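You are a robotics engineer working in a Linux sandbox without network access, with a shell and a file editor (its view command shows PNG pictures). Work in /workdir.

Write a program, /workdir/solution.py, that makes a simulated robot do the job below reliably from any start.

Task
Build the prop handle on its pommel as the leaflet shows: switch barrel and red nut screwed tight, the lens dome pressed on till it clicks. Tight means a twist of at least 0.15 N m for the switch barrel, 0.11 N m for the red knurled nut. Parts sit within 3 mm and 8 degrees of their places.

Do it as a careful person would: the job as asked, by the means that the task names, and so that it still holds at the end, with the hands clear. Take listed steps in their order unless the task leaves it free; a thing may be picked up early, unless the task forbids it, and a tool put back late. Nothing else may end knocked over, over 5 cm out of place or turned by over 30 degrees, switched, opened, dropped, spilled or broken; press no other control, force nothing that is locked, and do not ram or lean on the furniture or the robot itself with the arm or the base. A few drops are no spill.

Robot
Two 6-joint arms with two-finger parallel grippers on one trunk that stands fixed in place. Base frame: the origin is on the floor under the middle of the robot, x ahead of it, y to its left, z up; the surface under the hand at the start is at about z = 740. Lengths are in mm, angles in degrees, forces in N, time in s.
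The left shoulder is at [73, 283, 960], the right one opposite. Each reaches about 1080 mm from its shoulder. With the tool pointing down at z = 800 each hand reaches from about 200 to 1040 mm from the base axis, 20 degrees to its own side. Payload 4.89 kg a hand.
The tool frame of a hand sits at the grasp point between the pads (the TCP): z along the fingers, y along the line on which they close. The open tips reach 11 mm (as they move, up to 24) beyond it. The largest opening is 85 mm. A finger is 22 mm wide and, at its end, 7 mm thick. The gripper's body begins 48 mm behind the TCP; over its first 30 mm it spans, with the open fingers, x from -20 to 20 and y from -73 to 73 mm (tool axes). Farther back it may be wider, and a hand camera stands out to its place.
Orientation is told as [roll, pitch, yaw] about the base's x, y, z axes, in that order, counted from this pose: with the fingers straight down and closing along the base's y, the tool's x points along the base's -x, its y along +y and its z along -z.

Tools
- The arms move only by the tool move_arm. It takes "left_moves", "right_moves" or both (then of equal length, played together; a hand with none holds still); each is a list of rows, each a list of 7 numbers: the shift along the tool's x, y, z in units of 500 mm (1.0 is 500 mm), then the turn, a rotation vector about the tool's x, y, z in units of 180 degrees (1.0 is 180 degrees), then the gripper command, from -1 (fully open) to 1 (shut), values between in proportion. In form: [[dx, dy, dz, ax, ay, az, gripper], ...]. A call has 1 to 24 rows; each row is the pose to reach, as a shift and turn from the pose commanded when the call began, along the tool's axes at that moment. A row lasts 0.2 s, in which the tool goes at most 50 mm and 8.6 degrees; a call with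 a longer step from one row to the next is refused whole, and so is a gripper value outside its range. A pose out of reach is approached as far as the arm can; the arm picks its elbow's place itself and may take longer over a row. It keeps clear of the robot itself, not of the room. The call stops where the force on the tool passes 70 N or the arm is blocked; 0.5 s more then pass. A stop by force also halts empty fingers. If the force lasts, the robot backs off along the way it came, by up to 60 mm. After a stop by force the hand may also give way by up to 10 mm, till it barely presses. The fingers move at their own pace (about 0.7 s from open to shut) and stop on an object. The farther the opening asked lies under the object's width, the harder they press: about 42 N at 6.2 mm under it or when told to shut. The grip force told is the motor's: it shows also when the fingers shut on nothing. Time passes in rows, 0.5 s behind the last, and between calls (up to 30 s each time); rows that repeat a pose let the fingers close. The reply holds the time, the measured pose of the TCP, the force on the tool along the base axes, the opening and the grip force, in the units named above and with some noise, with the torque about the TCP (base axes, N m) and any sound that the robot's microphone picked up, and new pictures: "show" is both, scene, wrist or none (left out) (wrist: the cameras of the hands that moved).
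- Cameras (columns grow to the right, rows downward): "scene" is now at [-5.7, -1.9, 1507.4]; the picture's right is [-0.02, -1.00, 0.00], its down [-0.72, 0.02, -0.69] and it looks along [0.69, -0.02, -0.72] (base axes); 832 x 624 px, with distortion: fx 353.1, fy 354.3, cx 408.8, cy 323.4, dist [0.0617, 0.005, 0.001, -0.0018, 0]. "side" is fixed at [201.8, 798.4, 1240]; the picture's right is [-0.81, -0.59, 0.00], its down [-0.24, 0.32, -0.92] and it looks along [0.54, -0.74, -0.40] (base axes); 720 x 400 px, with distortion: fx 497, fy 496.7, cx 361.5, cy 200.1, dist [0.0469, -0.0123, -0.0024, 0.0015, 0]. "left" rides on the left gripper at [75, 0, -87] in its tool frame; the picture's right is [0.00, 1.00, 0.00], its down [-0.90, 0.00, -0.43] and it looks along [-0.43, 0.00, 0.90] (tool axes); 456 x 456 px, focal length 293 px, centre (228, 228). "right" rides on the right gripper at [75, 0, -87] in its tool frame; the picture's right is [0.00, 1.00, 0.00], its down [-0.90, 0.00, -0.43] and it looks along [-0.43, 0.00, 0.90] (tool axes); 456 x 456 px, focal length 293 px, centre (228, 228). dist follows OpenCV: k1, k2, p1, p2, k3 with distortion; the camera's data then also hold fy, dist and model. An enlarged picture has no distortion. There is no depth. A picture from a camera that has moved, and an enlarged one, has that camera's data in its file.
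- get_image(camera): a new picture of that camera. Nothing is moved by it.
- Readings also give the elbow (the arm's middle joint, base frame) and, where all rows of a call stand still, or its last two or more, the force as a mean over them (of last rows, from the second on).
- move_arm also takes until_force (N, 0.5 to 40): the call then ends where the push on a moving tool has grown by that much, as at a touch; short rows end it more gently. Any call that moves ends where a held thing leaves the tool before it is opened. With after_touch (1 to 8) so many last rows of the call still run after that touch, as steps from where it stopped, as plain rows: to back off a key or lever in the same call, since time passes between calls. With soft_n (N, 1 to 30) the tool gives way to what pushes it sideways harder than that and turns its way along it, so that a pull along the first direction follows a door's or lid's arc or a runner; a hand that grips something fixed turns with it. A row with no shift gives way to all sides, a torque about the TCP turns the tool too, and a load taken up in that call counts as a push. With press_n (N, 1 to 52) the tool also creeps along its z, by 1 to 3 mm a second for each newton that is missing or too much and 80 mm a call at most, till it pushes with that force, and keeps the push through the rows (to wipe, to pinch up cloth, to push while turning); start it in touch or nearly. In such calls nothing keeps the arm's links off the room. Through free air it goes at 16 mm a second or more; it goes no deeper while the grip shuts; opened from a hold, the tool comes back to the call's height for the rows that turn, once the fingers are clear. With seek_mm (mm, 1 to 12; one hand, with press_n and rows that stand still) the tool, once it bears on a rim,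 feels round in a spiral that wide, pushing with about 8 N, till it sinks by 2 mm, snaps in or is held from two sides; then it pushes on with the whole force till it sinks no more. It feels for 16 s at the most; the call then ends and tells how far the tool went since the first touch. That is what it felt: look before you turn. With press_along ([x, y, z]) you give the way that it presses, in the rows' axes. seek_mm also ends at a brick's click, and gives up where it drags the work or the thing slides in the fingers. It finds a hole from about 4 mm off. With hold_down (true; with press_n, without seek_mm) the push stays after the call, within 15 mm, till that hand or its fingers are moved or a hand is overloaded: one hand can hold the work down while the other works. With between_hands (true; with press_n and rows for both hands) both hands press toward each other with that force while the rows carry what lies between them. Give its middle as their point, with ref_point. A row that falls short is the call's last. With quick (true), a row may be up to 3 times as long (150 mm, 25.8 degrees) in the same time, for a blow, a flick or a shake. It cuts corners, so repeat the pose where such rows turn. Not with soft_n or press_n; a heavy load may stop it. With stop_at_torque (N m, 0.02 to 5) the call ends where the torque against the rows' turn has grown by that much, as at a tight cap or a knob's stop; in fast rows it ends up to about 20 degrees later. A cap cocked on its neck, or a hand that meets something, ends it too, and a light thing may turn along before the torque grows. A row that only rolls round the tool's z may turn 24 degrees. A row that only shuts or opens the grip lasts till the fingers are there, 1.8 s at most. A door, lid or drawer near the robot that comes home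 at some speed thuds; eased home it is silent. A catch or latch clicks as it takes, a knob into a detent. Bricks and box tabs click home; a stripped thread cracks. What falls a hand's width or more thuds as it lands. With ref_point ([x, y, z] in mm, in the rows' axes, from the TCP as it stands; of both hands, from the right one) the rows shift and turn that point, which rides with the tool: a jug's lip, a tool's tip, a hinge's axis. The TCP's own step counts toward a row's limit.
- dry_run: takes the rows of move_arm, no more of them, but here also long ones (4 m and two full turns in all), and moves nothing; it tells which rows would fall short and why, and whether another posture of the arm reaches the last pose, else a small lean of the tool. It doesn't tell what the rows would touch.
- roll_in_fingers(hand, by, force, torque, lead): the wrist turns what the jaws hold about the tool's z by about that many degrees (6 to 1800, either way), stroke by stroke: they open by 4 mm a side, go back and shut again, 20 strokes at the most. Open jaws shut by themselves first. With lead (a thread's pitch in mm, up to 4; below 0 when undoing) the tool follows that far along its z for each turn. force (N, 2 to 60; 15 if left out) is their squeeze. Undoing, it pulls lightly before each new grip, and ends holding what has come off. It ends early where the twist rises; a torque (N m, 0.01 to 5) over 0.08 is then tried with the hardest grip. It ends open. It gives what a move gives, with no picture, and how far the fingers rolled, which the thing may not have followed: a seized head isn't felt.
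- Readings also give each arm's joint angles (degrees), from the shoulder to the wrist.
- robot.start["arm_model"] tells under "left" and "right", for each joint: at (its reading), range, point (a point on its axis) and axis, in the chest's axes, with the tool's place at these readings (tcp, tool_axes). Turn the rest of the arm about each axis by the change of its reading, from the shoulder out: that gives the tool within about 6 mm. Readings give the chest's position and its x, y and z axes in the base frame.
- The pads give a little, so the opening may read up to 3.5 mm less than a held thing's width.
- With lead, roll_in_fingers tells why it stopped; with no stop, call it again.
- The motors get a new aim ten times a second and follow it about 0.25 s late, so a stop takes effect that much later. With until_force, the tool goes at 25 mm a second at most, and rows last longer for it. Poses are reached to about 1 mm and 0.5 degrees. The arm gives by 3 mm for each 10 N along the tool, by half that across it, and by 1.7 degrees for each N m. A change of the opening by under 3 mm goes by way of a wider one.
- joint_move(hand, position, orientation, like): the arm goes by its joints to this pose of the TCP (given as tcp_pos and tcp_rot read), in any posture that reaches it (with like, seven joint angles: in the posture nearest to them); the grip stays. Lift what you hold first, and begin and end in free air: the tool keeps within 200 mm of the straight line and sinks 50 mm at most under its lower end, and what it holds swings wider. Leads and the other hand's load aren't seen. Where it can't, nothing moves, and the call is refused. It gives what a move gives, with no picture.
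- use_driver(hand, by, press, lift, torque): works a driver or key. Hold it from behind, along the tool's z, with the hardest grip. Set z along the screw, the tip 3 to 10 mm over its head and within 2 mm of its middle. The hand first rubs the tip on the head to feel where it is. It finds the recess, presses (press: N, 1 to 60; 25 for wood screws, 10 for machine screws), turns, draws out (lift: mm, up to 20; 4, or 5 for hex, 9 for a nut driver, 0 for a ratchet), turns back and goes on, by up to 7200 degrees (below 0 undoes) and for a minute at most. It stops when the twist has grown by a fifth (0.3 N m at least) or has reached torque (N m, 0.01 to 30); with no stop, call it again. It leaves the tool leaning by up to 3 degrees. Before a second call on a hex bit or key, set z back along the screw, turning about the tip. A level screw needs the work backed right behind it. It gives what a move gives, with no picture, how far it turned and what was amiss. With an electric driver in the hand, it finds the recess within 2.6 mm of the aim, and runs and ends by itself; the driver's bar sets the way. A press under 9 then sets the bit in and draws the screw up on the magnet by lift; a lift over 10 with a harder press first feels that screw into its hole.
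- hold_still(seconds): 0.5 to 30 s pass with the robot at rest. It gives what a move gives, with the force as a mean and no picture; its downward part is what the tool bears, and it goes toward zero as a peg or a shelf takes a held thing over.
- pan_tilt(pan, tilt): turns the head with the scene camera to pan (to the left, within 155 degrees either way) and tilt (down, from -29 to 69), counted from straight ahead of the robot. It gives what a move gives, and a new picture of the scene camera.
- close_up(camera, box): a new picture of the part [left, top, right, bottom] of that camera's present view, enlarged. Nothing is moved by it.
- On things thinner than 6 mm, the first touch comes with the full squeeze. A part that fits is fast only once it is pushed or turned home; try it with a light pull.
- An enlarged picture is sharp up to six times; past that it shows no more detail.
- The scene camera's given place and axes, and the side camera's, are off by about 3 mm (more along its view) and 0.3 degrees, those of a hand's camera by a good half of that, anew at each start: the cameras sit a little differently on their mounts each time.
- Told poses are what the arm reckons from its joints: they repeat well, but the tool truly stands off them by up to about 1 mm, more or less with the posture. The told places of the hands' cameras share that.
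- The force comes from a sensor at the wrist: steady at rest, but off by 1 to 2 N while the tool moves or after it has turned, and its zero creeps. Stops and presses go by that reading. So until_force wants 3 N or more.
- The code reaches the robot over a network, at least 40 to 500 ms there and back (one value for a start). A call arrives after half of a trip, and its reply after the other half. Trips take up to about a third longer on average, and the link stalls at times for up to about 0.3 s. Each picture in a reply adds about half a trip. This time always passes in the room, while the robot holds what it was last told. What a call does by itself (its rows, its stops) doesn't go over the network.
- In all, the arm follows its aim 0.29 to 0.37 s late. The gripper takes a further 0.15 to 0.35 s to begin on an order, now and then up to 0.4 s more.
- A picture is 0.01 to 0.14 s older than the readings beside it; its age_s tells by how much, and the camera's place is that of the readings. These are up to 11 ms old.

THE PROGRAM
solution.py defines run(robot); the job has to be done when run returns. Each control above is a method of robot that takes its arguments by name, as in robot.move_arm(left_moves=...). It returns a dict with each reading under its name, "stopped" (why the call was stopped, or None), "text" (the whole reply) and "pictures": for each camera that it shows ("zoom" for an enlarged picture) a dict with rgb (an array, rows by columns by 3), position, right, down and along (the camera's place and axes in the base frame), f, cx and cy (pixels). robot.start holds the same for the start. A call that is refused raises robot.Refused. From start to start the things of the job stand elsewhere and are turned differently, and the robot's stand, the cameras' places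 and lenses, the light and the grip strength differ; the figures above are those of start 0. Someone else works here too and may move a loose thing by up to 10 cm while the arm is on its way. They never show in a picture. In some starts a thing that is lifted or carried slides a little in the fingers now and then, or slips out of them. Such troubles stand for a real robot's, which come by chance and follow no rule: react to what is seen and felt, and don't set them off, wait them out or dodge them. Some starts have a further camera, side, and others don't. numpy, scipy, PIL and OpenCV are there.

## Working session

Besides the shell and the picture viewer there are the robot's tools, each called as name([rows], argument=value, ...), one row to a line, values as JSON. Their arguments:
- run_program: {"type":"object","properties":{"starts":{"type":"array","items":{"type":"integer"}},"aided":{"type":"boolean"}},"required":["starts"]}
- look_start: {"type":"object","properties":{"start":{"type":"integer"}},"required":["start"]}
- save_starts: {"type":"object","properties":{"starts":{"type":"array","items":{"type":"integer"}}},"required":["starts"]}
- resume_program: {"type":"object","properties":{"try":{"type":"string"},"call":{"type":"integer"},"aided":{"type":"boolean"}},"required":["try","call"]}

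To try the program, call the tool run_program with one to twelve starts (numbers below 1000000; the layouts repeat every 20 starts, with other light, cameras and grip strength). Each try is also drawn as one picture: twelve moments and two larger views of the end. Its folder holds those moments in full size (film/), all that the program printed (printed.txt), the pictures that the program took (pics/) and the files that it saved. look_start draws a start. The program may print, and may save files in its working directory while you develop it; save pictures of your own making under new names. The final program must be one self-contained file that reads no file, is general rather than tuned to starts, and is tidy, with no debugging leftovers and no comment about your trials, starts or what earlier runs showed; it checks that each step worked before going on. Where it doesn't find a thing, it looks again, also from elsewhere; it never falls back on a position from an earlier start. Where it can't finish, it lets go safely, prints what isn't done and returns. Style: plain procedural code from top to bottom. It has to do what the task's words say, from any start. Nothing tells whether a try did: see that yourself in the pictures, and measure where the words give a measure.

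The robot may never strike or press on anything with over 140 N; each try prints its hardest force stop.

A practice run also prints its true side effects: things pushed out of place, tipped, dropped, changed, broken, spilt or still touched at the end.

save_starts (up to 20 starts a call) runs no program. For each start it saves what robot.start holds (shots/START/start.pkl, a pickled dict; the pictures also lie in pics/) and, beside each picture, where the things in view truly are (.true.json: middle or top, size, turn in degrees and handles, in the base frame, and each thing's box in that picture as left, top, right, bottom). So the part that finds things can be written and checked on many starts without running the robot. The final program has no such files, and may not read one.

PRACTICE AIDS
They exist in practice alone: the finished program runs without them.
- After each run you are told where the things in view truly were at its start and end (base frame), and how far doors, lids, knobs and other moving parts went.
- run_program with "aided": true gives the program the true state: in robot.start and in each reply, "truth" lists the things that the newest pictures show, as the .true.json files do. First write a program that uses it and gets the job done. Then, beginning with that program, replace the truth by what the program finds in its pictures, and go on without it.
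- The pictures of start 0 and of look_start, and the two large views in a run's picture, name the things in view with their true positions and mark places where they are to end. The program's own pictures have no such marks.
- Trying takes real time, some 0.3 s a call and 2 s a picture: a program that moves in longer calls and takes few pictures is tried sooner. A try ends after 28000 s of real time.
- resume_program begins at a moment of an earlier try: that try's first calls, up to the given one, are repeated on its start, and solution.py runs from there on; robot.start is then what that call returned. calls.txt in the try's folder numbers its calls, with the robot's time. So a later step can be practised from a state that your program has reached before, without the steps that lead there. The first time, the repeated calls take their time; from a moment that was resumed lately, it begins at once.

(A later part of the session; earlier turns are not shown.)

run_program(starts=[120,121,122,123,124,125,126,127,128,129,130,131])

```text
start 120: the program ran to its end; ended at 1059 s after 548 calls; force stops 0; side effects: none; picture: runs/029_start120/film.png
truly, at the start (base frame, mm): belt collar middle [596.0, 353.0, 752.0], turned 157.0 degrees; leather grip ring middle [753.0, 337.0, 760.0], turned -173.0 degrees; brass spacer middle [737.0, 406.0, 744.0], turned -115.0 degrees; leather grip ring middle [650.0, 279.0, 760.0], turned -19.0 degrees; brass spacer middle [581.0, -76.0, 744.0], turned 135.0 degrees; leather grip ring middle [858.0, 320.0, 760.0], turned -61.0 degrees; brass spacer middle [742.0, 158.0, 755.0], turned -19.0 degrees; leather grip ring middle [574.0, 110.0, 749.0], turned 132.0 degrees; blue guard middle [1041.0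, -242.0, 744.0], turned 141.0 degrees; green light ring middle [892.0, -94.0, 754.0], turned -80.0 degrees; finned neck middle [707.0, -21.0, 758.0], turned 75.0 degrees; white ring middle [706.0, -124.0, 755.0], turned -89.0 degrees; flared emitter middle [823.0, -274.0, 760.0], turned -107.0 degrees; switch barrel middle [642.0, -217.0, 806.0], turned 34.0 degrees; red knurled nut middle [639.0, -332.0, 757.0], turned 45.0 degrees; green lens dome middle [849.0, -155.0, 759.0], turned -7.0 degrees
truly, at the end (base frame, mm): belt collar middle [788.0, -7.0, 780.0], turned -90.0 degrees; leather grip ring middle [789.0, -2.0, 820.0], turned 154.0 degrees; brass spacer middle [788.0, -2.0, 859.0], turned -160.0 degrees; leather grip ring middle [789.0, -3.0, 872.0], turned -49.0 degrees; brass spacer middle [789.0, -2.0, 833.0], turned 122.0 degrees; leather grip ring middle [789.0, -2.0, 794.0], turned -87.0 degrees; brass spacer middle [788.0, -2.0, 807.0], turned -39.0 degrees; leather grip ring middle [789.0, -2.0, 846.0], turned 122.0 degrees; blue guard middle [789.0, -2.0, 885.0], turned 157.0 degrees; green light ring middle [788.0, -2.0, 933.0], turned -62.0 degrees; finned neck middle [788.0, -2.0, 944.0], turned 72.0 degrees; white ring middle [788.0, -2.0, 955.0], turned -82.0 degrees; flared emitter middle [789.0, -3.0, 968.0], turned -90.0 degrees; switch barrel middle [786.0, -2.0, 944.0], turned -91.0 degrees; red knurled nut middle [788.0, -2.0, 983.0], turned 56.0 degrees; green lens dome middle [788.0, -2.0, 1000.0], turned 4.0 degrees
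At the brass spacer: the left arm was stopped: stopped in row 1 (left hand): the held thing left the tool; the commanded pose is now the measured one.
The switch barrel took a twist of 0.34 N m, its switch 1 degrees off the front.
The red knurled nut took a twist of 0.26 N m.
The prop handle is built.

start 121: the program ran to its end; ended at 1162 s after 665 calls; force stops 0; side effects: none; picture: runs/029_start121/film.png
truly, at the start (base frame, mm): belt collar middle [522.0, 217.0, 756.0], turned 33.0 degrees; leather grip ring middle [639.0, 184.0, 760.0], turned 58.0 degrees; brass spacer middle [786.0, 356.0, 744.0], turned -176.0 degrees; leather grip ring middle [595.0, 341.0, 749.0], turned -171.0 degrees; brass spacer middle [780.0, -3.0, 755.0], turned 42.0 degrees; leather grip ring middle [800.0, 133.0, 755.0], turned -45.0 degrees; brass spacer middle [575.0, 73.0, 755.0], turned -26.0 degrees; leather grip ring middle [718.0, 287.0, 760.0], turned 74.0 degrees; blue guard middle [529.0, -128.0, 755.0], turned -158.0 degrees; green light ring middle [714.0, -444.0, 744.0], turned -156.0 degrees; finned neck middle [766.0, -146.0, 758.0], turned -15.0 degrees; white ring middle [594.0, -153.0, 755.0], turned -85.0 degrees; flared emitter middle [691.0, -292.0, 760.0], turned 137.0 degrees; switch barrel middle [591.0, -15.0, 806.0], turned -69.0 degrees; red knurled nut middle [543.0, -402.0, 757.0], turned 126.0 degrees; green lens dome middle [654.0, 7.0, 759.0], turned 141.0 degrees
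truly, at the end (base frame, mm): belt collar middle [689.0, -58.0, 780.0], turned -87.0 degrees; leather grip ring middle [689.0, -52.0, 846.0], turned 39.0 degrees; brass spacer middle [688.0, -53.0, 859.0], turned 140.0 degrees; leather grip ring middle [687.0, -53.0, 794.0], turned 151.0 degrees; brass spacer middle [688.0, -52.0, 833.0], turned 28.0 degrees; leather grip ring middle [689.0, -53.0, 872.0], turned -78.0 degrees; brass spacer middle [688.0, -52.0, 807.0], turned -31.0 degrees; leather grip ring middle [688.0, -53.0, 820.0], turned 55.0 degrees; blue guard middle [689.0, -53.0, 885.0], turned -168.0 degrees; green light ring middle [689.0, -53.0, 933.0], turned -119.0 degrees; finned neck middle [688.0, -52.0, 945.0], turned -4.0 degrees; white ring middle [689.0, -52.0, 955.0], turned -83.0 degrees; flared emitter middle [688.0, -53.0, 968.0], turned 154.0 degrees; switch barrel middle [686.0, -52.0, 944.0], turned -86.0 degrees; red knurled nut middle [688.0, -52.0, 983.0], turned 143.0 degrees; green lens dome middle [688.0, -52.0, 1000.0], turned 142.0 degrees
At the leather grip ring: the left hand missed the leather grip ring.
The switch barrel took a twist of 0.37 N m, its switch 3 degrees off the front.
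The red knurled nut took a twist of 0.21 N m.
The prop handle is built.

start 122: the program ran to its end; ended at 1033 s after 630 calls; force stops 0; side effects: none; picture: runs/029_start122/film.png
truly, at the start (base frame, mm): belt collar middle [571.0, 354.0, 745.0], turned 16.0 degrees; leather grip ring middle [776.0, -130.0, 760.0], turned 103.0 degrees; brass spacer middle [634.0, 220.0, 755.0], turned 144.0 degrees; leather grip ring middle [552.0, 97.0, 760.0], turned -39.0 degrees; brass spacer middle [469.0, -89.0, 744.0], turned -90.0 degrees; leather grip ring middle [754.0, 169.0, 760.0], turned 106.0 degrees; brass spacer middle [763.0, 16.0, 755.0], turned 11.0 degrees; leather grip ring middle [647.0, 109.0, 760.0], turned 69.0 degrees; blue guard middle [591.0, -92.0, 755.0], turned -140.0 degrees; green light ring middle [481.0, -299.0, 744.0], turned -72.0 degrees; finned neck middle [579.0, -431.0, 747.0], turned -62.0 degrees; white ring middle [690.0, -115.0, 755.0], turned -65.0 degrees; flared emitter middle [654.0, -365.0, 760.0], turned -165.0 degrees; switch barrel middle [761.0, -210.0, 806.0], turned -79.0 degrees; red knurled nut middle [657.0, -194.0, 757.0], turned -142.0 degrees; green lens dome middle [724.0, -424.0, 753.0], turned -69.0 degrees
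truly, at the end (base frame, mm): belt collar middle [688.0, -58.0, 780.0], turned -87.0 degrees; leather grip ring middle [689.0, -52.0, 846.0], turned 109.0 degrees; brass spacer middle [688.0, -53.0, 859.0], turned 130.0 degrees; leather grip ring middle [689.0, -52.0, 872.0], turned -50.0 degrees; brass spacer middle [688.0, -53.0, 807.0], turned -112.0 degrees; leather grip ring middle [689.0, -53.0, 820.0], turned 87.0 degrees; brass spacer middle [688.0, -53.0, 833.0], turned -1.0 degrees; leather grip ring middle [688.0, -52.0, 794.0], turned 50.0 degrees; blue guard middle [688.0, -52.0, 885.0], turned -141.0 degrees; green light ring middle [689.0, -52.0, 933.0], turned -49.0 degrees; finned neck middle [688.0, -52.0, 945.0], turned -13.0 degrees; white ring middle [687.0, -52.0, 955.0], turned -64.0 degrees; flared emitter middle [688.0, -52.0, 968.0], turned -138.0 degrees; switch barrel middle [686.0, -52.0, 944.0], turned -86.0 degrees; red knurled nut middle [688.0, -52.0, 983.0], turned -152.0 degrees; green lens dome middle [688.0, -52.0, 1000.0], turned 29.0 degrees
At the leather grip ring: the left arm was stopped: stopped in row 5 (left hand): the held thing left the tool; the commanded pose is now the measured one.
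The switch barrel took a twist of 0.36 N m, its switch 3 degrees off the front.
The red knurled nut took a twist of 0.20 N m.
The prop handle is built.

start 123: the program ran to its end; ended at 1040 s after 579 calls; force stops 0; side effects: none; picture: runs/029_start123/film.png
truly, at the start (base frame, mm): belt collar middle [497.0, 66.0, 752.0], turned 35.0 degrees; leather grip ring middle [828.0, 247.0, 749.0], turned -121.0 degrees; brass spacer middle [763.0, -33.0, 755.0], turned 154.0 degrees; leather grip ring middle [547.0, -82.0, 760.0], turned 155.0 degrees; brass spacer middle [800.0, 100.0, 750.0], turned 154.0 degrees; leather grip ring middle [618.0, 180.0, 760.0], turned 178.0 degrees; brass spacer middle [522.0, -8.0, 755.0], turned 59.0 degrees; leather grip ring middle [519.0, 234.0, 760.0], turned 10.0 degrees; blue guard middle [557.0, -330.0, 755.0], turned 30.0 degrees; green light ring middle [796.0, -406.0, 752.0], turned -87.0 degrees; finned neck middle [755.0, -269.0, 758.0], turned -29.0 degrees; white ring middle [594.0, -192.0, 755.0], turned -163.0 degrees; flared emitter middle [592.0, -409.0, 760.0], turned 143.0 degrees; switch barrel middle [650.0, 14.0, 806.0], turned 125.0 degrees; red knurled nut middle [467.0, -230.0, 746.0], turned -72.0 degrees; green lens dome middle [724.0, -411.0, 759.0], turned -121.0 degrees
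truly, at the end (base frame, mm): belt collar middle [688.0, -58.0, 780.0], turned -90.0 degrees; leather grip ring middle [688.0, -53.0, 794.0], turned -133.0 degrees; brass spacer middle [688.0, -52.0, 833.0], turned 145.0 degrees; leather grip ring middle [689.0, -52.0, 846.0], turned 158.0 degrees; brass spacer middle [688.0, -52.0, 859.0], turned 127.0 degrees; leather grip ring middle [689.0, -52.0, 820.0], turned 154.0 degrees; brass spacer middle [688.0, -52.0, 807.0], turned 58.0 degrees; leather grip ring middle [689.0, -53.0, 872.0], turned -26.0 degrees; blue guard middle [688.0, -52.0, 885.0], turned 53.0 degrees; green light ring middle [689.0, -52.0, 933.0], turned -57.0 degrees; finned neck middle [688.0, -52.0, 945.0], turned -7.0 degrees; white ring middle [688.0, -51.0, 955.0], turned -148.0 degrees; flared emitter middle [688.0, -52.0, 968.0], turned 174.0 degrees; switch barrel middle [686.0, -52.0, 944.0], turned -88.0 degrees; red knurled nut middle [688.0, -52.0, 983.0], turned -79.0 degrees; green lens dome middle [688.0, -52.0, 1000.0], turned -75.0 degrees
At the leather grip ring: the left hand missed the leather grip ring.
The switch barrel took a twist of 0.46 N m, its switch 1 degrees off the front.
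The red knurled nut took a twist of 0.25 N m.
The prop handle is built.

start 124: the program ran to its end; ended at 1215 s after 561 calls; force stops 0; side effects: none; picture: runs/029_start124/film.png
truly, at the start (base frame, mm): belt collar middle [508.0, 223.0, 756.0], turned 141.0 degrees; leather grip ring middle [575.0, 217.0, 760.0], turned 35.0 degrees; brass spacer middle [517.0, -199.0, 755.0], turned 79.0 degrees; leather grip ring middle [805.0, 84.0, 749.0], turned -29.0 degrees; brass spacer middle [660.0, -240.0, 755.0], turned 18.0 degrees; leather grip ring middle [498.0, -20.0, 756.0], turned 120.0 degrees; brass spacer middle [492.0, -95.0, 749.0], turned 77.0 degrees; leather grip ring middle [728.0, 255.0, 760.0], turned -17.0 degrees; blue guard middle [628.0, -400.0, 755.0], turned 160.0 degrees; green light ring middle [736.0, -152.0, 755.0], turned -97.0 degrees; finned neck middle [717.0, -276.0, 758.0], turned -158.0 degrees; white ring middle [677.0, -169.0, 755.0], turned 116.0 degrees; flared emitter middle [706.0, -379.0, 760.0], turned -153.0 degrees; switch barrel middle [859.0, -258.0, 772.0], turned 115.0 degrees; red knurled nut middle [752.0, -521.0, 746.0], turned 103.0 degrees; green lens dome middle [593.0, -149.0, 759.0], turned -142.0 degrees
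truly, at the end (base frame, mm): belt collar middle [689.0, -109.0, 780.0], turned -92.0 degrees; leather grip ring middle [688.0, -103.0, 794.0], turned 6.0 degrees; brass spacer middle [688.0, -102.0, 833.0], turned 78.0 degrees; leather grip ring middle [688.0, -103.0, 872.0], turned -38.0 degrees; brass spacer middle [689.0, -103.0, 807.0], turned 29.0 degrees; leather grip ring middle [689.0, -102.0, 846.0], turned 109.0 degrees; brass spacer middle [688.0, -102.0, 859.0], turned 67.0 degrees; leather grip ring middle [688.0, -102.0, 820.0], turned -46.0 degrees; blue guard middle [688.0, -103.0, 885.0], turned -170.0 degrees; green light ring middle [687.0, -102.0, 933.0], turned -104.0 degrees; finned neck middle [689.0, -102.0, 945.0], turned -138.0 degrees; white ring middle [688.0, -102.0, 955.0], turned 114.0 degrees; flared emitter middle [688.0, -102.0, 968.0], turned -133.0 degrees; switch barrel middle [686.0, -102.0, 944.0], turned -86.0 degrees; red knurled nut middle [688.0, -102.0, 983.0], turned 116.0 degrees; green lens dome middle [688.0, -102.0, 1000.0], turned -141.0 degrees
The switch barrel took a twist of 0.40 N m, its switch 3 degrees off the front.
The red knurled nut took a twist of 0.27 N m.
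The prop handle is built.

start 125: the program ran to its end; ended at 975 s after 590 calls; force stops 0; side effects: none; picture: runs/029_start125/film.png
truly, at the start (base frame, mm): belt collar middle [618.0, 178.0, 756.0], turned 2.0 degrees; leather grip ring middle [689.0, 115.0, 760.0], turned 14.0 degrees; brass spacer middle [726.0, 173.0, 755.0], turned 79.0 degrees; leather grip ring middle [426.0, 87.0, 749.0], turned 72.0 degrees; brass spacer middle [488.0, -101.0, 755.0], turned -96.0 degrees; leather grip ring middle [488.0, 159.0, 760.0], turned -169.0 degrees; brass spacer middle [558.0, 356.0, 744.0], turned -71.0 degrees; leather grip ring middle [576.0, 81.0, 760.0], turned 132.0 degrees; blue guard middle [561.0, -143.0, 755.0], turned -86.0 degrees; green light ring middle [753.0, -137.0, 750.0], turned 3.0 degrees; finned neck middle [490.0, -24.0, 758.0], turned 69.0 degrees; white ring middle [485.0, -399.0, 755.0], turned -97.0 degrees; flared emitter middle [579.0, -424.0, 754.0], turned -132.0 degrees; switch barrel middle [641.0, -447.0, 795.0], turned 2.0 degrees; red knurled nut middle [421.0, -80.0, 746.0], turned -143.0 degrees; green lens dome middle [728.0, -331.0, 759.0], turned 49.0 degrees
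truly, at the end (base frame, mm): belt collar middle [639.0, -59.0, 780.0], turned -87.0 degrees; leather grip ring middle [639.0, -52.0, 794.0], turned -11.0 degrees; brass spacer middle [638.0, -52.0, 859.0], turned 52.0 degrees; leather grip ring middle [639.0, -53.0, 872.0], turned 62.0 degrees; brass spacer middle [638.0, -52.0, 807.0], turned -94.0 degrees; leather grip ring middle [639.0, -52.0, 846.0], turned 174.0 degrees; brass spacer middle [639.0, -53.0, 833.0], turned -112.0 degrees; leather grip ring middle [637.0, -52.0, 820.0], turned 118.0 degrees; blue guard middle [638.0, -52.0, 885.0], turned -88.0 degrees; green light ring middle [639.0, -52.0, 933.0], turned 12.0 degrees; finned neck middle [638.0, -52.0, 945.0], turned 55.0 degrees; white ring middle [638.0, -52.0, 955.0], turned -64.0 degrees; flared emitter middle [638.0, -52.0, 968.0], turned -61.0 degrees; switch barrel middle [636.0, -52.0, 944.0], turned -86.0 degrees; red knurled nut middle [638.0, -52.0, 983.0], turned -168.0 degrees; green lens dome middle [638.0, -52.0, 1000.0], turned 83.0 degrees
At the blue guard: the blue guard is not where it was seen.
The switch barrel took a twist of 0.43 N m, its switch 3 degrees off the front.
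The red knurled nut took a twist of 0.22 N m.
The prop handle is built.

start 126: the program ran to its end; ended at 992 s after 562 calls; force stops 0; side effects: none; picture: runs/029_start126/film.png
truly, at the start (base frame, mm): belt collar middle [480.0, 401.0, 756.0], turned -168.0 degrees; leather grip ring middle [624.0, 221.0, 760.0], turned 28.0 degrees; brass spacer middle [721.0, 257.0, 755.0], turned -135.0 degrees; leather grip ring middle [578.0, 157.0, 760.0], turned 103.0 degrees; brass spacer middle [750.0, 1.0, 750.0], turned -107.0 degrees; leather grip ring middle [702.0, 320.0, 760.0], turned 47.0 degrees; brass spacer middle [484.0, 176.0, 755.0], turned -112.0 degrees; leather grip ring middle [646.0, 448.0, 749.0], turned -109.0 degrees; blue guard middle [739.0, -315.0, 753.0], turned -117.0 degrees; green light ring middle [749.0, -77.0, 751.0], turned -106.0 degrees; finned neck middle [449.0, 66.0, 754.0], turned -140.0 degrees; white ring middle [542.0, -311.0, 755.0], turned 76.0 degrees; flared emitter middle [730.0, 120.0, 760.0], turned 32.0 degrees; switch barrel middle [499.0, -12.0, 806.0], turned 40.0 degrees; red knurled nut middle [489.0, -309.0, 757.0], turned -147.0 degrees; green lens dome middle [462.0, 123.0, 759.0], turned -30.0 degrees
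truly, at the end (base frame, mm): belt collar middle [638.0, 42.0, 780.0], turned -88.0 degrees; leather grip ring middle [638.0, 48.0, 820.0], turned -1.0 degrees; brass spacer middle [638.0, 49.0, 807.0], turned -158.0 degrees; leather grip ring middle [639.0, 48.0, 872.0], turned 94.0 degrees; brass spacer middle [637.0, 48.0, 859.0], turned -125.0 degrees; leather grip ring middle [638.0, 48.0, 846.0], turned 15.0 degrees; brass spacer middle [638.0, 48.0, 833.0], turned -134.0 degrees; leather grip ring middle [638.0, 48.0, 794.0], turned -158.0 degrees; blue guard middle [638.0, 48.0, 885.0], turned -63.0 degrees; green light ring middle [639.0, 47.0, 933.0], turned -79.0 degrees; finned neck middle [638.0, 48.0, 945.0], turned -147.0 degrees; white ring middle [638.0, 48.0, 955.0], turned 116.0 degrees; flared emitter middle [638.0, 48.0, 968.0], turned 25.0 degrees; switch barrel middle [636.0, 48.0, 944.0], turned -88.0 degrees; red knurled nut middle [638.0, 48.0, 983.0], turned -132.0 degrees; green lens dome middle [638.0, 48.0, 1000.0], turned -25.0 degrees
At the brass spacer: the left hand missed the brass spacer.
The switch barrel took a twist of 0.50 N m, its switch 1 degrees off the front.
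The red knurled nut took a twist of 0.25 N m.
The prop handle is built.

start 127: the program ran to its end; ended at 1088 s after 594 calls; force stops 0; side effects: none; picture: runs/029_start127/film.png
truly, at the start (base frame, mm): belt collar middle [557.0, 271.0, 756.0], turned -137.0 degrees; leather grip ring middle [739.0, 353.0, 760.0], turned 88.0 degrees; brass spacer middle [536.0, 17.0, 744.0], turned 161.0 degrees; leather grip ring middle [631.0, 108.0, 760.0], turned -149.0 degrees; brass spacer middle [566.0, 132.0, 755.0], turned 132.0 degrees; leather grip ring middle [654.0, 258.0, 760.0], turned -168.0 degrees; brass spacer middle [586.0, 407.0, 755.0], turned 159.0 degrees; leather grip ring middle [704.0, 427.0, 749.0], turned -177.0 degrees; blue guard middle [592.0, -115.0, 755.0], turned 78.0 degrees; green light ring middle [555.0, -284.0, 754.0], turned -166.0 degrees; finned neck middle [819.0, -276.0, 758.0], turned 57.0 degrees; white ring middle [632.0, -353.0, 744.0], turned 150.0 degrees; flared emitter middle [848.0, 81.0, 755.0], turned 65.0 degrees; switch barrel middle [611.0, 43.0, 806.0], turned -137.0 degrees; red knurled nut middle [680.0, -120.0, 757.0], turned 115.0 degrees; green lens dome middle [862.0, -74.0, 748.0], turned 171.0 degrees
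truly, at the end (base frame, mm): belt collar middle [738.0, 42.0, 780.0], turned -89.0 degrees; leather grip ring middle [739.0, 47.0, 794.0], turned 55.0 degrees; brass spacer middle [739.0, 48.0, 807.0], turned 164.0 degrees; leather grip ring middle [739.0, 48.0, 846.0], turned -153.0 degrees; brass spacer middle [739.0, 48.0, 859.0], turned 121.0 degrees; leather grip ring middle [739.0, 48.0, 820.0], turned 166.0 degrees; brass spacer middle [738.0, 48.0, 833.0], turned 119.0 degrees; leather grip ring middle [738.0, 48.0, 872.0], turned 134.0 degrees; blue guard middle [739.0, 48.0, 885.0], turned 80.0 degrees; green light ring middle [739.0, 49.0, 933.0], turned -144.0 degrees; finned neck middle [738.0, 48.0, 945.0], turned 85.0 degrees; white ring middle [738.0, 48.0, 955.0], turned 179.0 degrees; flared emitter middle [738.0, 48.0, 968.0], turned 44.0 degrees; switch barrel middle [736.0, 48.0, 944.0], turned -88.0 degrees; red knurled nut middle [738.0, 48.0, 983.0], turned 106.0 degrees; green lens dome middle [738.0, 48.0, 1000.0], turned 179.0 degrees
The switch barrel took a twist of 0.50 N m, its switch 3 degrees off the front.
At the flared emitter: the flared emitter is not where it was seen.
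At the flared emitter: the flared emitter is not where it was seen.
The red knurled nut took a twist of 0.26 N m.
The prop handle is built.

start 128: the program ran to its end; ended at 965 s after 568 calls; force stops 0; side effects: none; picture: runs/029_start128/film.png
truly, at the start (base frame, mm): belt collar middle [920.0, 298.0, 745.0], turned -148.0 degrees; leather grip ring middle [813.0, 173.0, 760.0], turned -4.0 degrees; brass spacer middle [841.0, -30.0, 754.0], turned 63.0 degrees; leather grip ring middle [539.0, 250.0, 749.0], turned 132.0 degrees; brass spacer middle [669.0, 415.0, 744.0], turned -116.0 degrees; leather grip ring middle [656.0, 309.0, 760.0], turned -166.0 degrees; brass spacer middle [663.0, 95.0, 755.0], turned 134.0 degrees; leather grip ring middle [755.0, -77.0, 760.0], turned -80.0 degrees; blue guard middle [538.0, -138.0, 750.0], turned 39.0 degrees; green light ring middle [610.0, -165.0, 755.0], turned 154.0 degrees; finned neck middle [713.0, -259.0, 758.0], turned 101.0 degrees; white ring middle [670.0, -339.0, 755.0], turned -9.0 degrees; flared emitter middle [786.0, -287.0, 760.0], turned -78.0 degrees; switch barrel middle [899.0, 34.0, 782.0], turned 70.0 degrees; red knurled nut middle [678.0, -17.0, 757.0], turned -104.0 degrees; green lens dome middle [614.0, -269.0, 759.0], turned -155.0 degrees
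truly, at the end (base frame, mm): belt collar middle [738.0, -8.0, 780.0], turned -89.0 degrees; leather grip ring middle [739.0, -3.0, 794.0], turned -22.0 degrees; brass spacer middle [738.0, -2.0, 859.0], turned 50.0 degrees; leather grip ring middle [739.0, -2.0, 872.0], turned 117.0 degrees; brass spacer middle [739.0, -3.0, 833.0], turned -159.0 degrees; leather grip ring middle [739.0, -2.0, 846.0], turned 160.0 degrees; brass spacer middle [738.0, -2.0, 807.0], turned 124.0 degrees; leather grip ring middle [738.0, -3.0, 820.0], turned -78.0 degrees; blue guard middle [738.0, -1.0, 885.0], turned 39.0 degrees; green light ring middle [738.0, -2.0, 933.0], turned 167.0 degrees; finned neck middle [738.0, -2.0, 944.0], turned 125.0 degrees; white ring middle [738.0, -1.0, 955.0], turned 20.0 degrees; flared emitter middle [738.0, -2.0, 968.0], turned -53.0 degrees; switch barrel middle [736.0, -2.0, 944.0], turned -91.0 degrees; red knurled nut middle [738.0, -2.0, 983.0], turned -127.0 degrees; green lens dome middle [738.0, -2.0, 1000.0], turned -133.0 degrees
At the brass spacer: the right arm was stopped: stopped in row 5 (right hand): the held thing left the tool; the commanded pose is now the measured one.
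At the leather grip ring: the left arm was stopped: stopped in row 9 (left hand): the held thing left the tool; the commanded pose is now the measured one.
The switch barrel took a twist of 0.35 N m, its switch 1 degrees off the front.
The red knurled nut took a twist of 0.29 N m.
The prop handle is built.

start 129: the program ran to its end; ended at 1159 s after 571 calls; force stops 0; side effects: none; picture: runs/029_start129/film.png
truly, at the start (base frame, mm): belt collar middle [751.0, 236.0, 751.0], turned 95.0 degrees; leather grip ring middle [691.0, -293.0, 760.0], turned -49.0 degrees; brass spacer middle [719.0, 125.0, 755.0], turned 6.0 degrees; leather grip ring middle [687.0, -33.0, 760.0], turned 52.0 degrees; brass spacer middle [521.0, -164.0, 755.0], turned 65.0 degrees; leather grip ring middle [477.0, 287.0, 749.0], turned -150.0 degrees; brass spacer middle [688.0, 187.0, 755.0], turned 61.0 degrees; leather grip ring middle [662.0, 104.0, 760.0], turned -134.0 degrees; blue guard middle [547.0, -377.0, 755.0], turned 68.0 degrees; green light ring middle [655.0, -178.0, 755.0], turned 18.0 degrees; finned neck middle [582.0, -204.0, 758.0], turned -46.0 degrees; white ring middle [759.0, -158.0, 744.0], turned 129.0 degrees; flared emitter middle [575.0, -19.0, 760.0], turned -127.0 degrees; switch barrel middle [706.0, -428.0, 806.0], turned 165.0 degrees; red knurled nut middle [409.0, -219.0, 746.0], turned -44.0 degrees; green lens dome middle [732.0, -219.0, 759.0], turned -58.0 degrees
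truly, at the end (base frame, mm): belt collar middle [638.0, -109.0, 780.0], turned -90.0 degrees; leather grip ring middle [639.0, -102.0, 846.0], turned -38.0 degrees; brass spacer middle [639.0, -101.0, 859.0], turned -14.0 degrees; leather grip ring middle [638.0, -102.0, 794.0], turned 41.0 degrees; brass spacer middle [639.0, -102.0, 833.0], turned 58.0 degrees; leather grip ring middle [639.0, -102.0, 872.0], turned 157.0 degrees; brass spacer middle [637.0, -102.0, 807.0], turned 36.0 degrees; leather grip ring middle [638.0, -103.0, 820.0], turned -155.0 degrees; blue guard middle [638.0, -102.0, 885.0], turned 92.0 degrees; green light ring middle [639.0, -102.0, 933.0], turned 27.0 degrees; finned neck middle [638.0, -102.0, 945.0], turned -38.0 degrees; white ring middle [639.0, -103.0, 955.0], turned 130.0 degrees; flared emitter middle [638.0, -102.0, 968.0], turned -138.0 degrees; switch barrel middle [636.0, -102.0, 944.0], turned -88.0 degrees; red knurled nut middle [638.0, -102.0, 983.0], turned -61.0 degrees; green lens dome middle [638.0, -102.0, 1000.0], turned -39.0 degrees
The switch barrel took a twist of 0.41 N m, its switch 1 degrees off the front.
The red knurled nut took a twist of 0.23 N m.
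The prop handle is built.

start 130: the program ran to its end; ended at 1238 s after 644 calls; force stops 0; side effects: none; picture: runs/029_start130/film.png
truly, at the start (base frame, mm): belt collar middle [764.0, 415.0, 745.0], turned -22.0 degrees; leather grip ring middle [686.0, -59.0, 760.0], turned -29.0 degrees; brass spacer middle [578.0, 19.0, 755.0], turned -165.0 degrees; leather grip ring middle [844.0, 187.0, 758.0], turned -88.0 degrees; brass spacer middle [685.0, 100.0, 755.0], turned 60.0 degrees; leather grip ring middle [617.0, 261.0, 760.0], turned 34.0 degrees; brass spacer middle [515.0, 162.0, 744.0], turned 175.0 degrees; leather grip ring middle [724.0, 295.0, 760.0], turned 141.0 degrees; blue guard middle [815.0, 21.0, 755.0], turned -92.0 degrees; green light ring middle [573.0, -246.0, 755.0], turned -156.0 degrees; finned neck middle [630.0, -125.0, 758.0], turned 65.0 degrees; white ring middle [554.0, -172.0, 753.0], turned -54.0 degrees; flared emitter middle [581.0, -371.0, 755.0], turned -108.0 degrees; switch barrel middle [600.0, -48.0, 806.0], turned 135.0 degrees; red knurled nut middle [678.0, -208.0, 757.0], turned 13.0 degrees; green lens dome middle [748.0, -228.0, 759.0], turned 177.0 degrees
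truly, at the end (base frame, mm): belt collar middle [739.0, -9.0, 780.0], turned -90.0 degrees; leather grip ring middle [739.0, -2.0, 872.0], turned -29.0 degrees; brass spacer middle [738.0, -2.0, 859.0], turned -180.0 degrees; leather grip ring middle [737.0, -2.0, 846.0], turned -116.0 degrees; brass spacer middle [738.0, -2.0, 807.0], turned 45.0 degrees; leather grip ring middle [739.0, -2.0, 820.0], turned 5.0 degrees; brass spacer middle [739.0, -3.0, 833.0], turned 158.0 degrees; leather grip ring middle [737.0, -2.0, 794.0], turned 117.0 degrees; blue guard middle [739.0, -2.0, 885.0], turned -94.0 degrees; green light ring middle [739.0, -2.0, 933.0], turned -143.0 degrees; finned neck middle [738.0, -2.0, 944.0], turned 61.0 degrees; white ring middle [738.0, -2.0, 955.0], turned -40.0 degrees; flared emitter middle [739.0, -2.0, 968.0], turned -40.0 degrees; switch barrel middle [736.0, -2.0, 944.0], turned -97.0 degrees; red knurled nut middle [738.0, -2.0, 983.0], turned 1.0 degrees; green lens dome middle [738.0, -2.0, 1000.0], turned -167.0 degrees
At the leather grip ring: the left hand missed the leather grip ring.
The switch barrel took a twist of 0.32 N m, its switch 5 degrees off the front.
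The red knurled nut took a twist of 0.20 N m.
The prop handle is built.

start 131: the program ran to its end; ended at 957 s after 558 calls; force stops 0; side effects: none; picture: runs/029_start131/film.png
truly, at the start (base frame, mm): belt collar middle [589.0, -57.0, 756.0], turned -109.0 degrees; leather grip ring middle [806.0, 91.0, 749.0], turned -116.0 degrees; brass spacer middle [710.0, 153.0, 755.0], turned 14.0 degrees; leather grip ring middle [778.0, -102.0, 760.0], turned 133.0 degrees; brass spacer middle [535.0, 14.0, 755.0], turned -43.0 degrees; leather grip ring middle [508.0, 310.0, 757.0], turned -69.0 degrees; brass spacer middle [746.0, -9.0, 755.0], turned -10.0 degrees; leather grip ring middle [777.0, 303.0, 760.0], turned 146.0 degrees; blue guard middle [663.0, 66.0, 755.0], turned -39.0 degrees; green light ring middle [791.0, -168.0, 754.0], turned -55.0 degrees; finned neck middle [469.0, -294.0, 747.0], turned -11.0 degrees; white ring middle [540.0, -453.0, 744.0], turned -31.0 degrees; flared emitter middle [664.0, -452.0, 749.0], turned -144.0 degrees; switch barrel middle [486.0, -203.0, 795.0], turned -67.0 degrees; red knurled nut middle [666.0, -274.0, 757.0], turned 102.0 degrees; green lens dome middle [706.0, -249.0, 759.0], turned 87.0 degrees
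truly, at the end (base frame, mm): belt collar middle [689.0, -58.0, 780.0], turned -90.0 degrees; leather grip ring middle [689.0, -53.0, 872.0], turned -136.0 degrees; brass spacer middle [688.0, -52.0, 833.0], turned -14.0 degrees; leather grip ring middle [689.0, -53.0, 794.0], turned 145.0 degrees; brass spacer middle [689.0, -52.0, 807.0], turned -66.0 degrees; leather grip ring middle [689.0, -52.0, 846.0], turned -165.0 degrees; brass spacer middle [688.0, -52.0, 859.0], turned -24.0 degrees; leather grip ring middle [689.0, -53.0, 820.0], turned 114.0 degrees; blue guard middle [688.0, -52.0, 885.0], turned -54.0 degrees; green light ring middle [689.0, -52.0, 933.0], turned -29.0 degrees; finned neck middle [687.0, -52.0, 945.0], turned 9.0 degrees; white ring middle [689.0, -52.0, 955.0], turned 9.0 degrees; flared emitter middle [688.0, -51.0, 968.0], turned -108.0 degrees; switch barrel middle [686.0, -52.0, 944.0], turned -88.0 degrees; red knurled nut middle [688.0, -52.0, 983.0], turned 103.0 degrees; green lens dome middle [688.0, -52.0, 1000.0], turned 108.0 degrees
The switch barrel took a twist of 0.47 N m, its switch 1 degrees off the front.
The red knurled nut took a twist of 0.26 N m.
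The prop handle is built.
```

```bash
cd /workdir && md5sum solution.py && wc -l solution.py && python -m py_compile solution.py && echo ok && ls runs | tail -15 && grep -nE "open\(|pickle|np\.load|imread|truth|imwrite|\.save\(" solution.py
```

```text
f1e6c2072e27263709e5613d2cb824c6  solution.py
1664 solution.py
ok
028_start92
028_start97
028_start99
029_start120
029_start121
029_start122
029_start123
029_start124
029_start125
029_start126
029_start127
029_start128
029_start129
029_start130
029_start131
```

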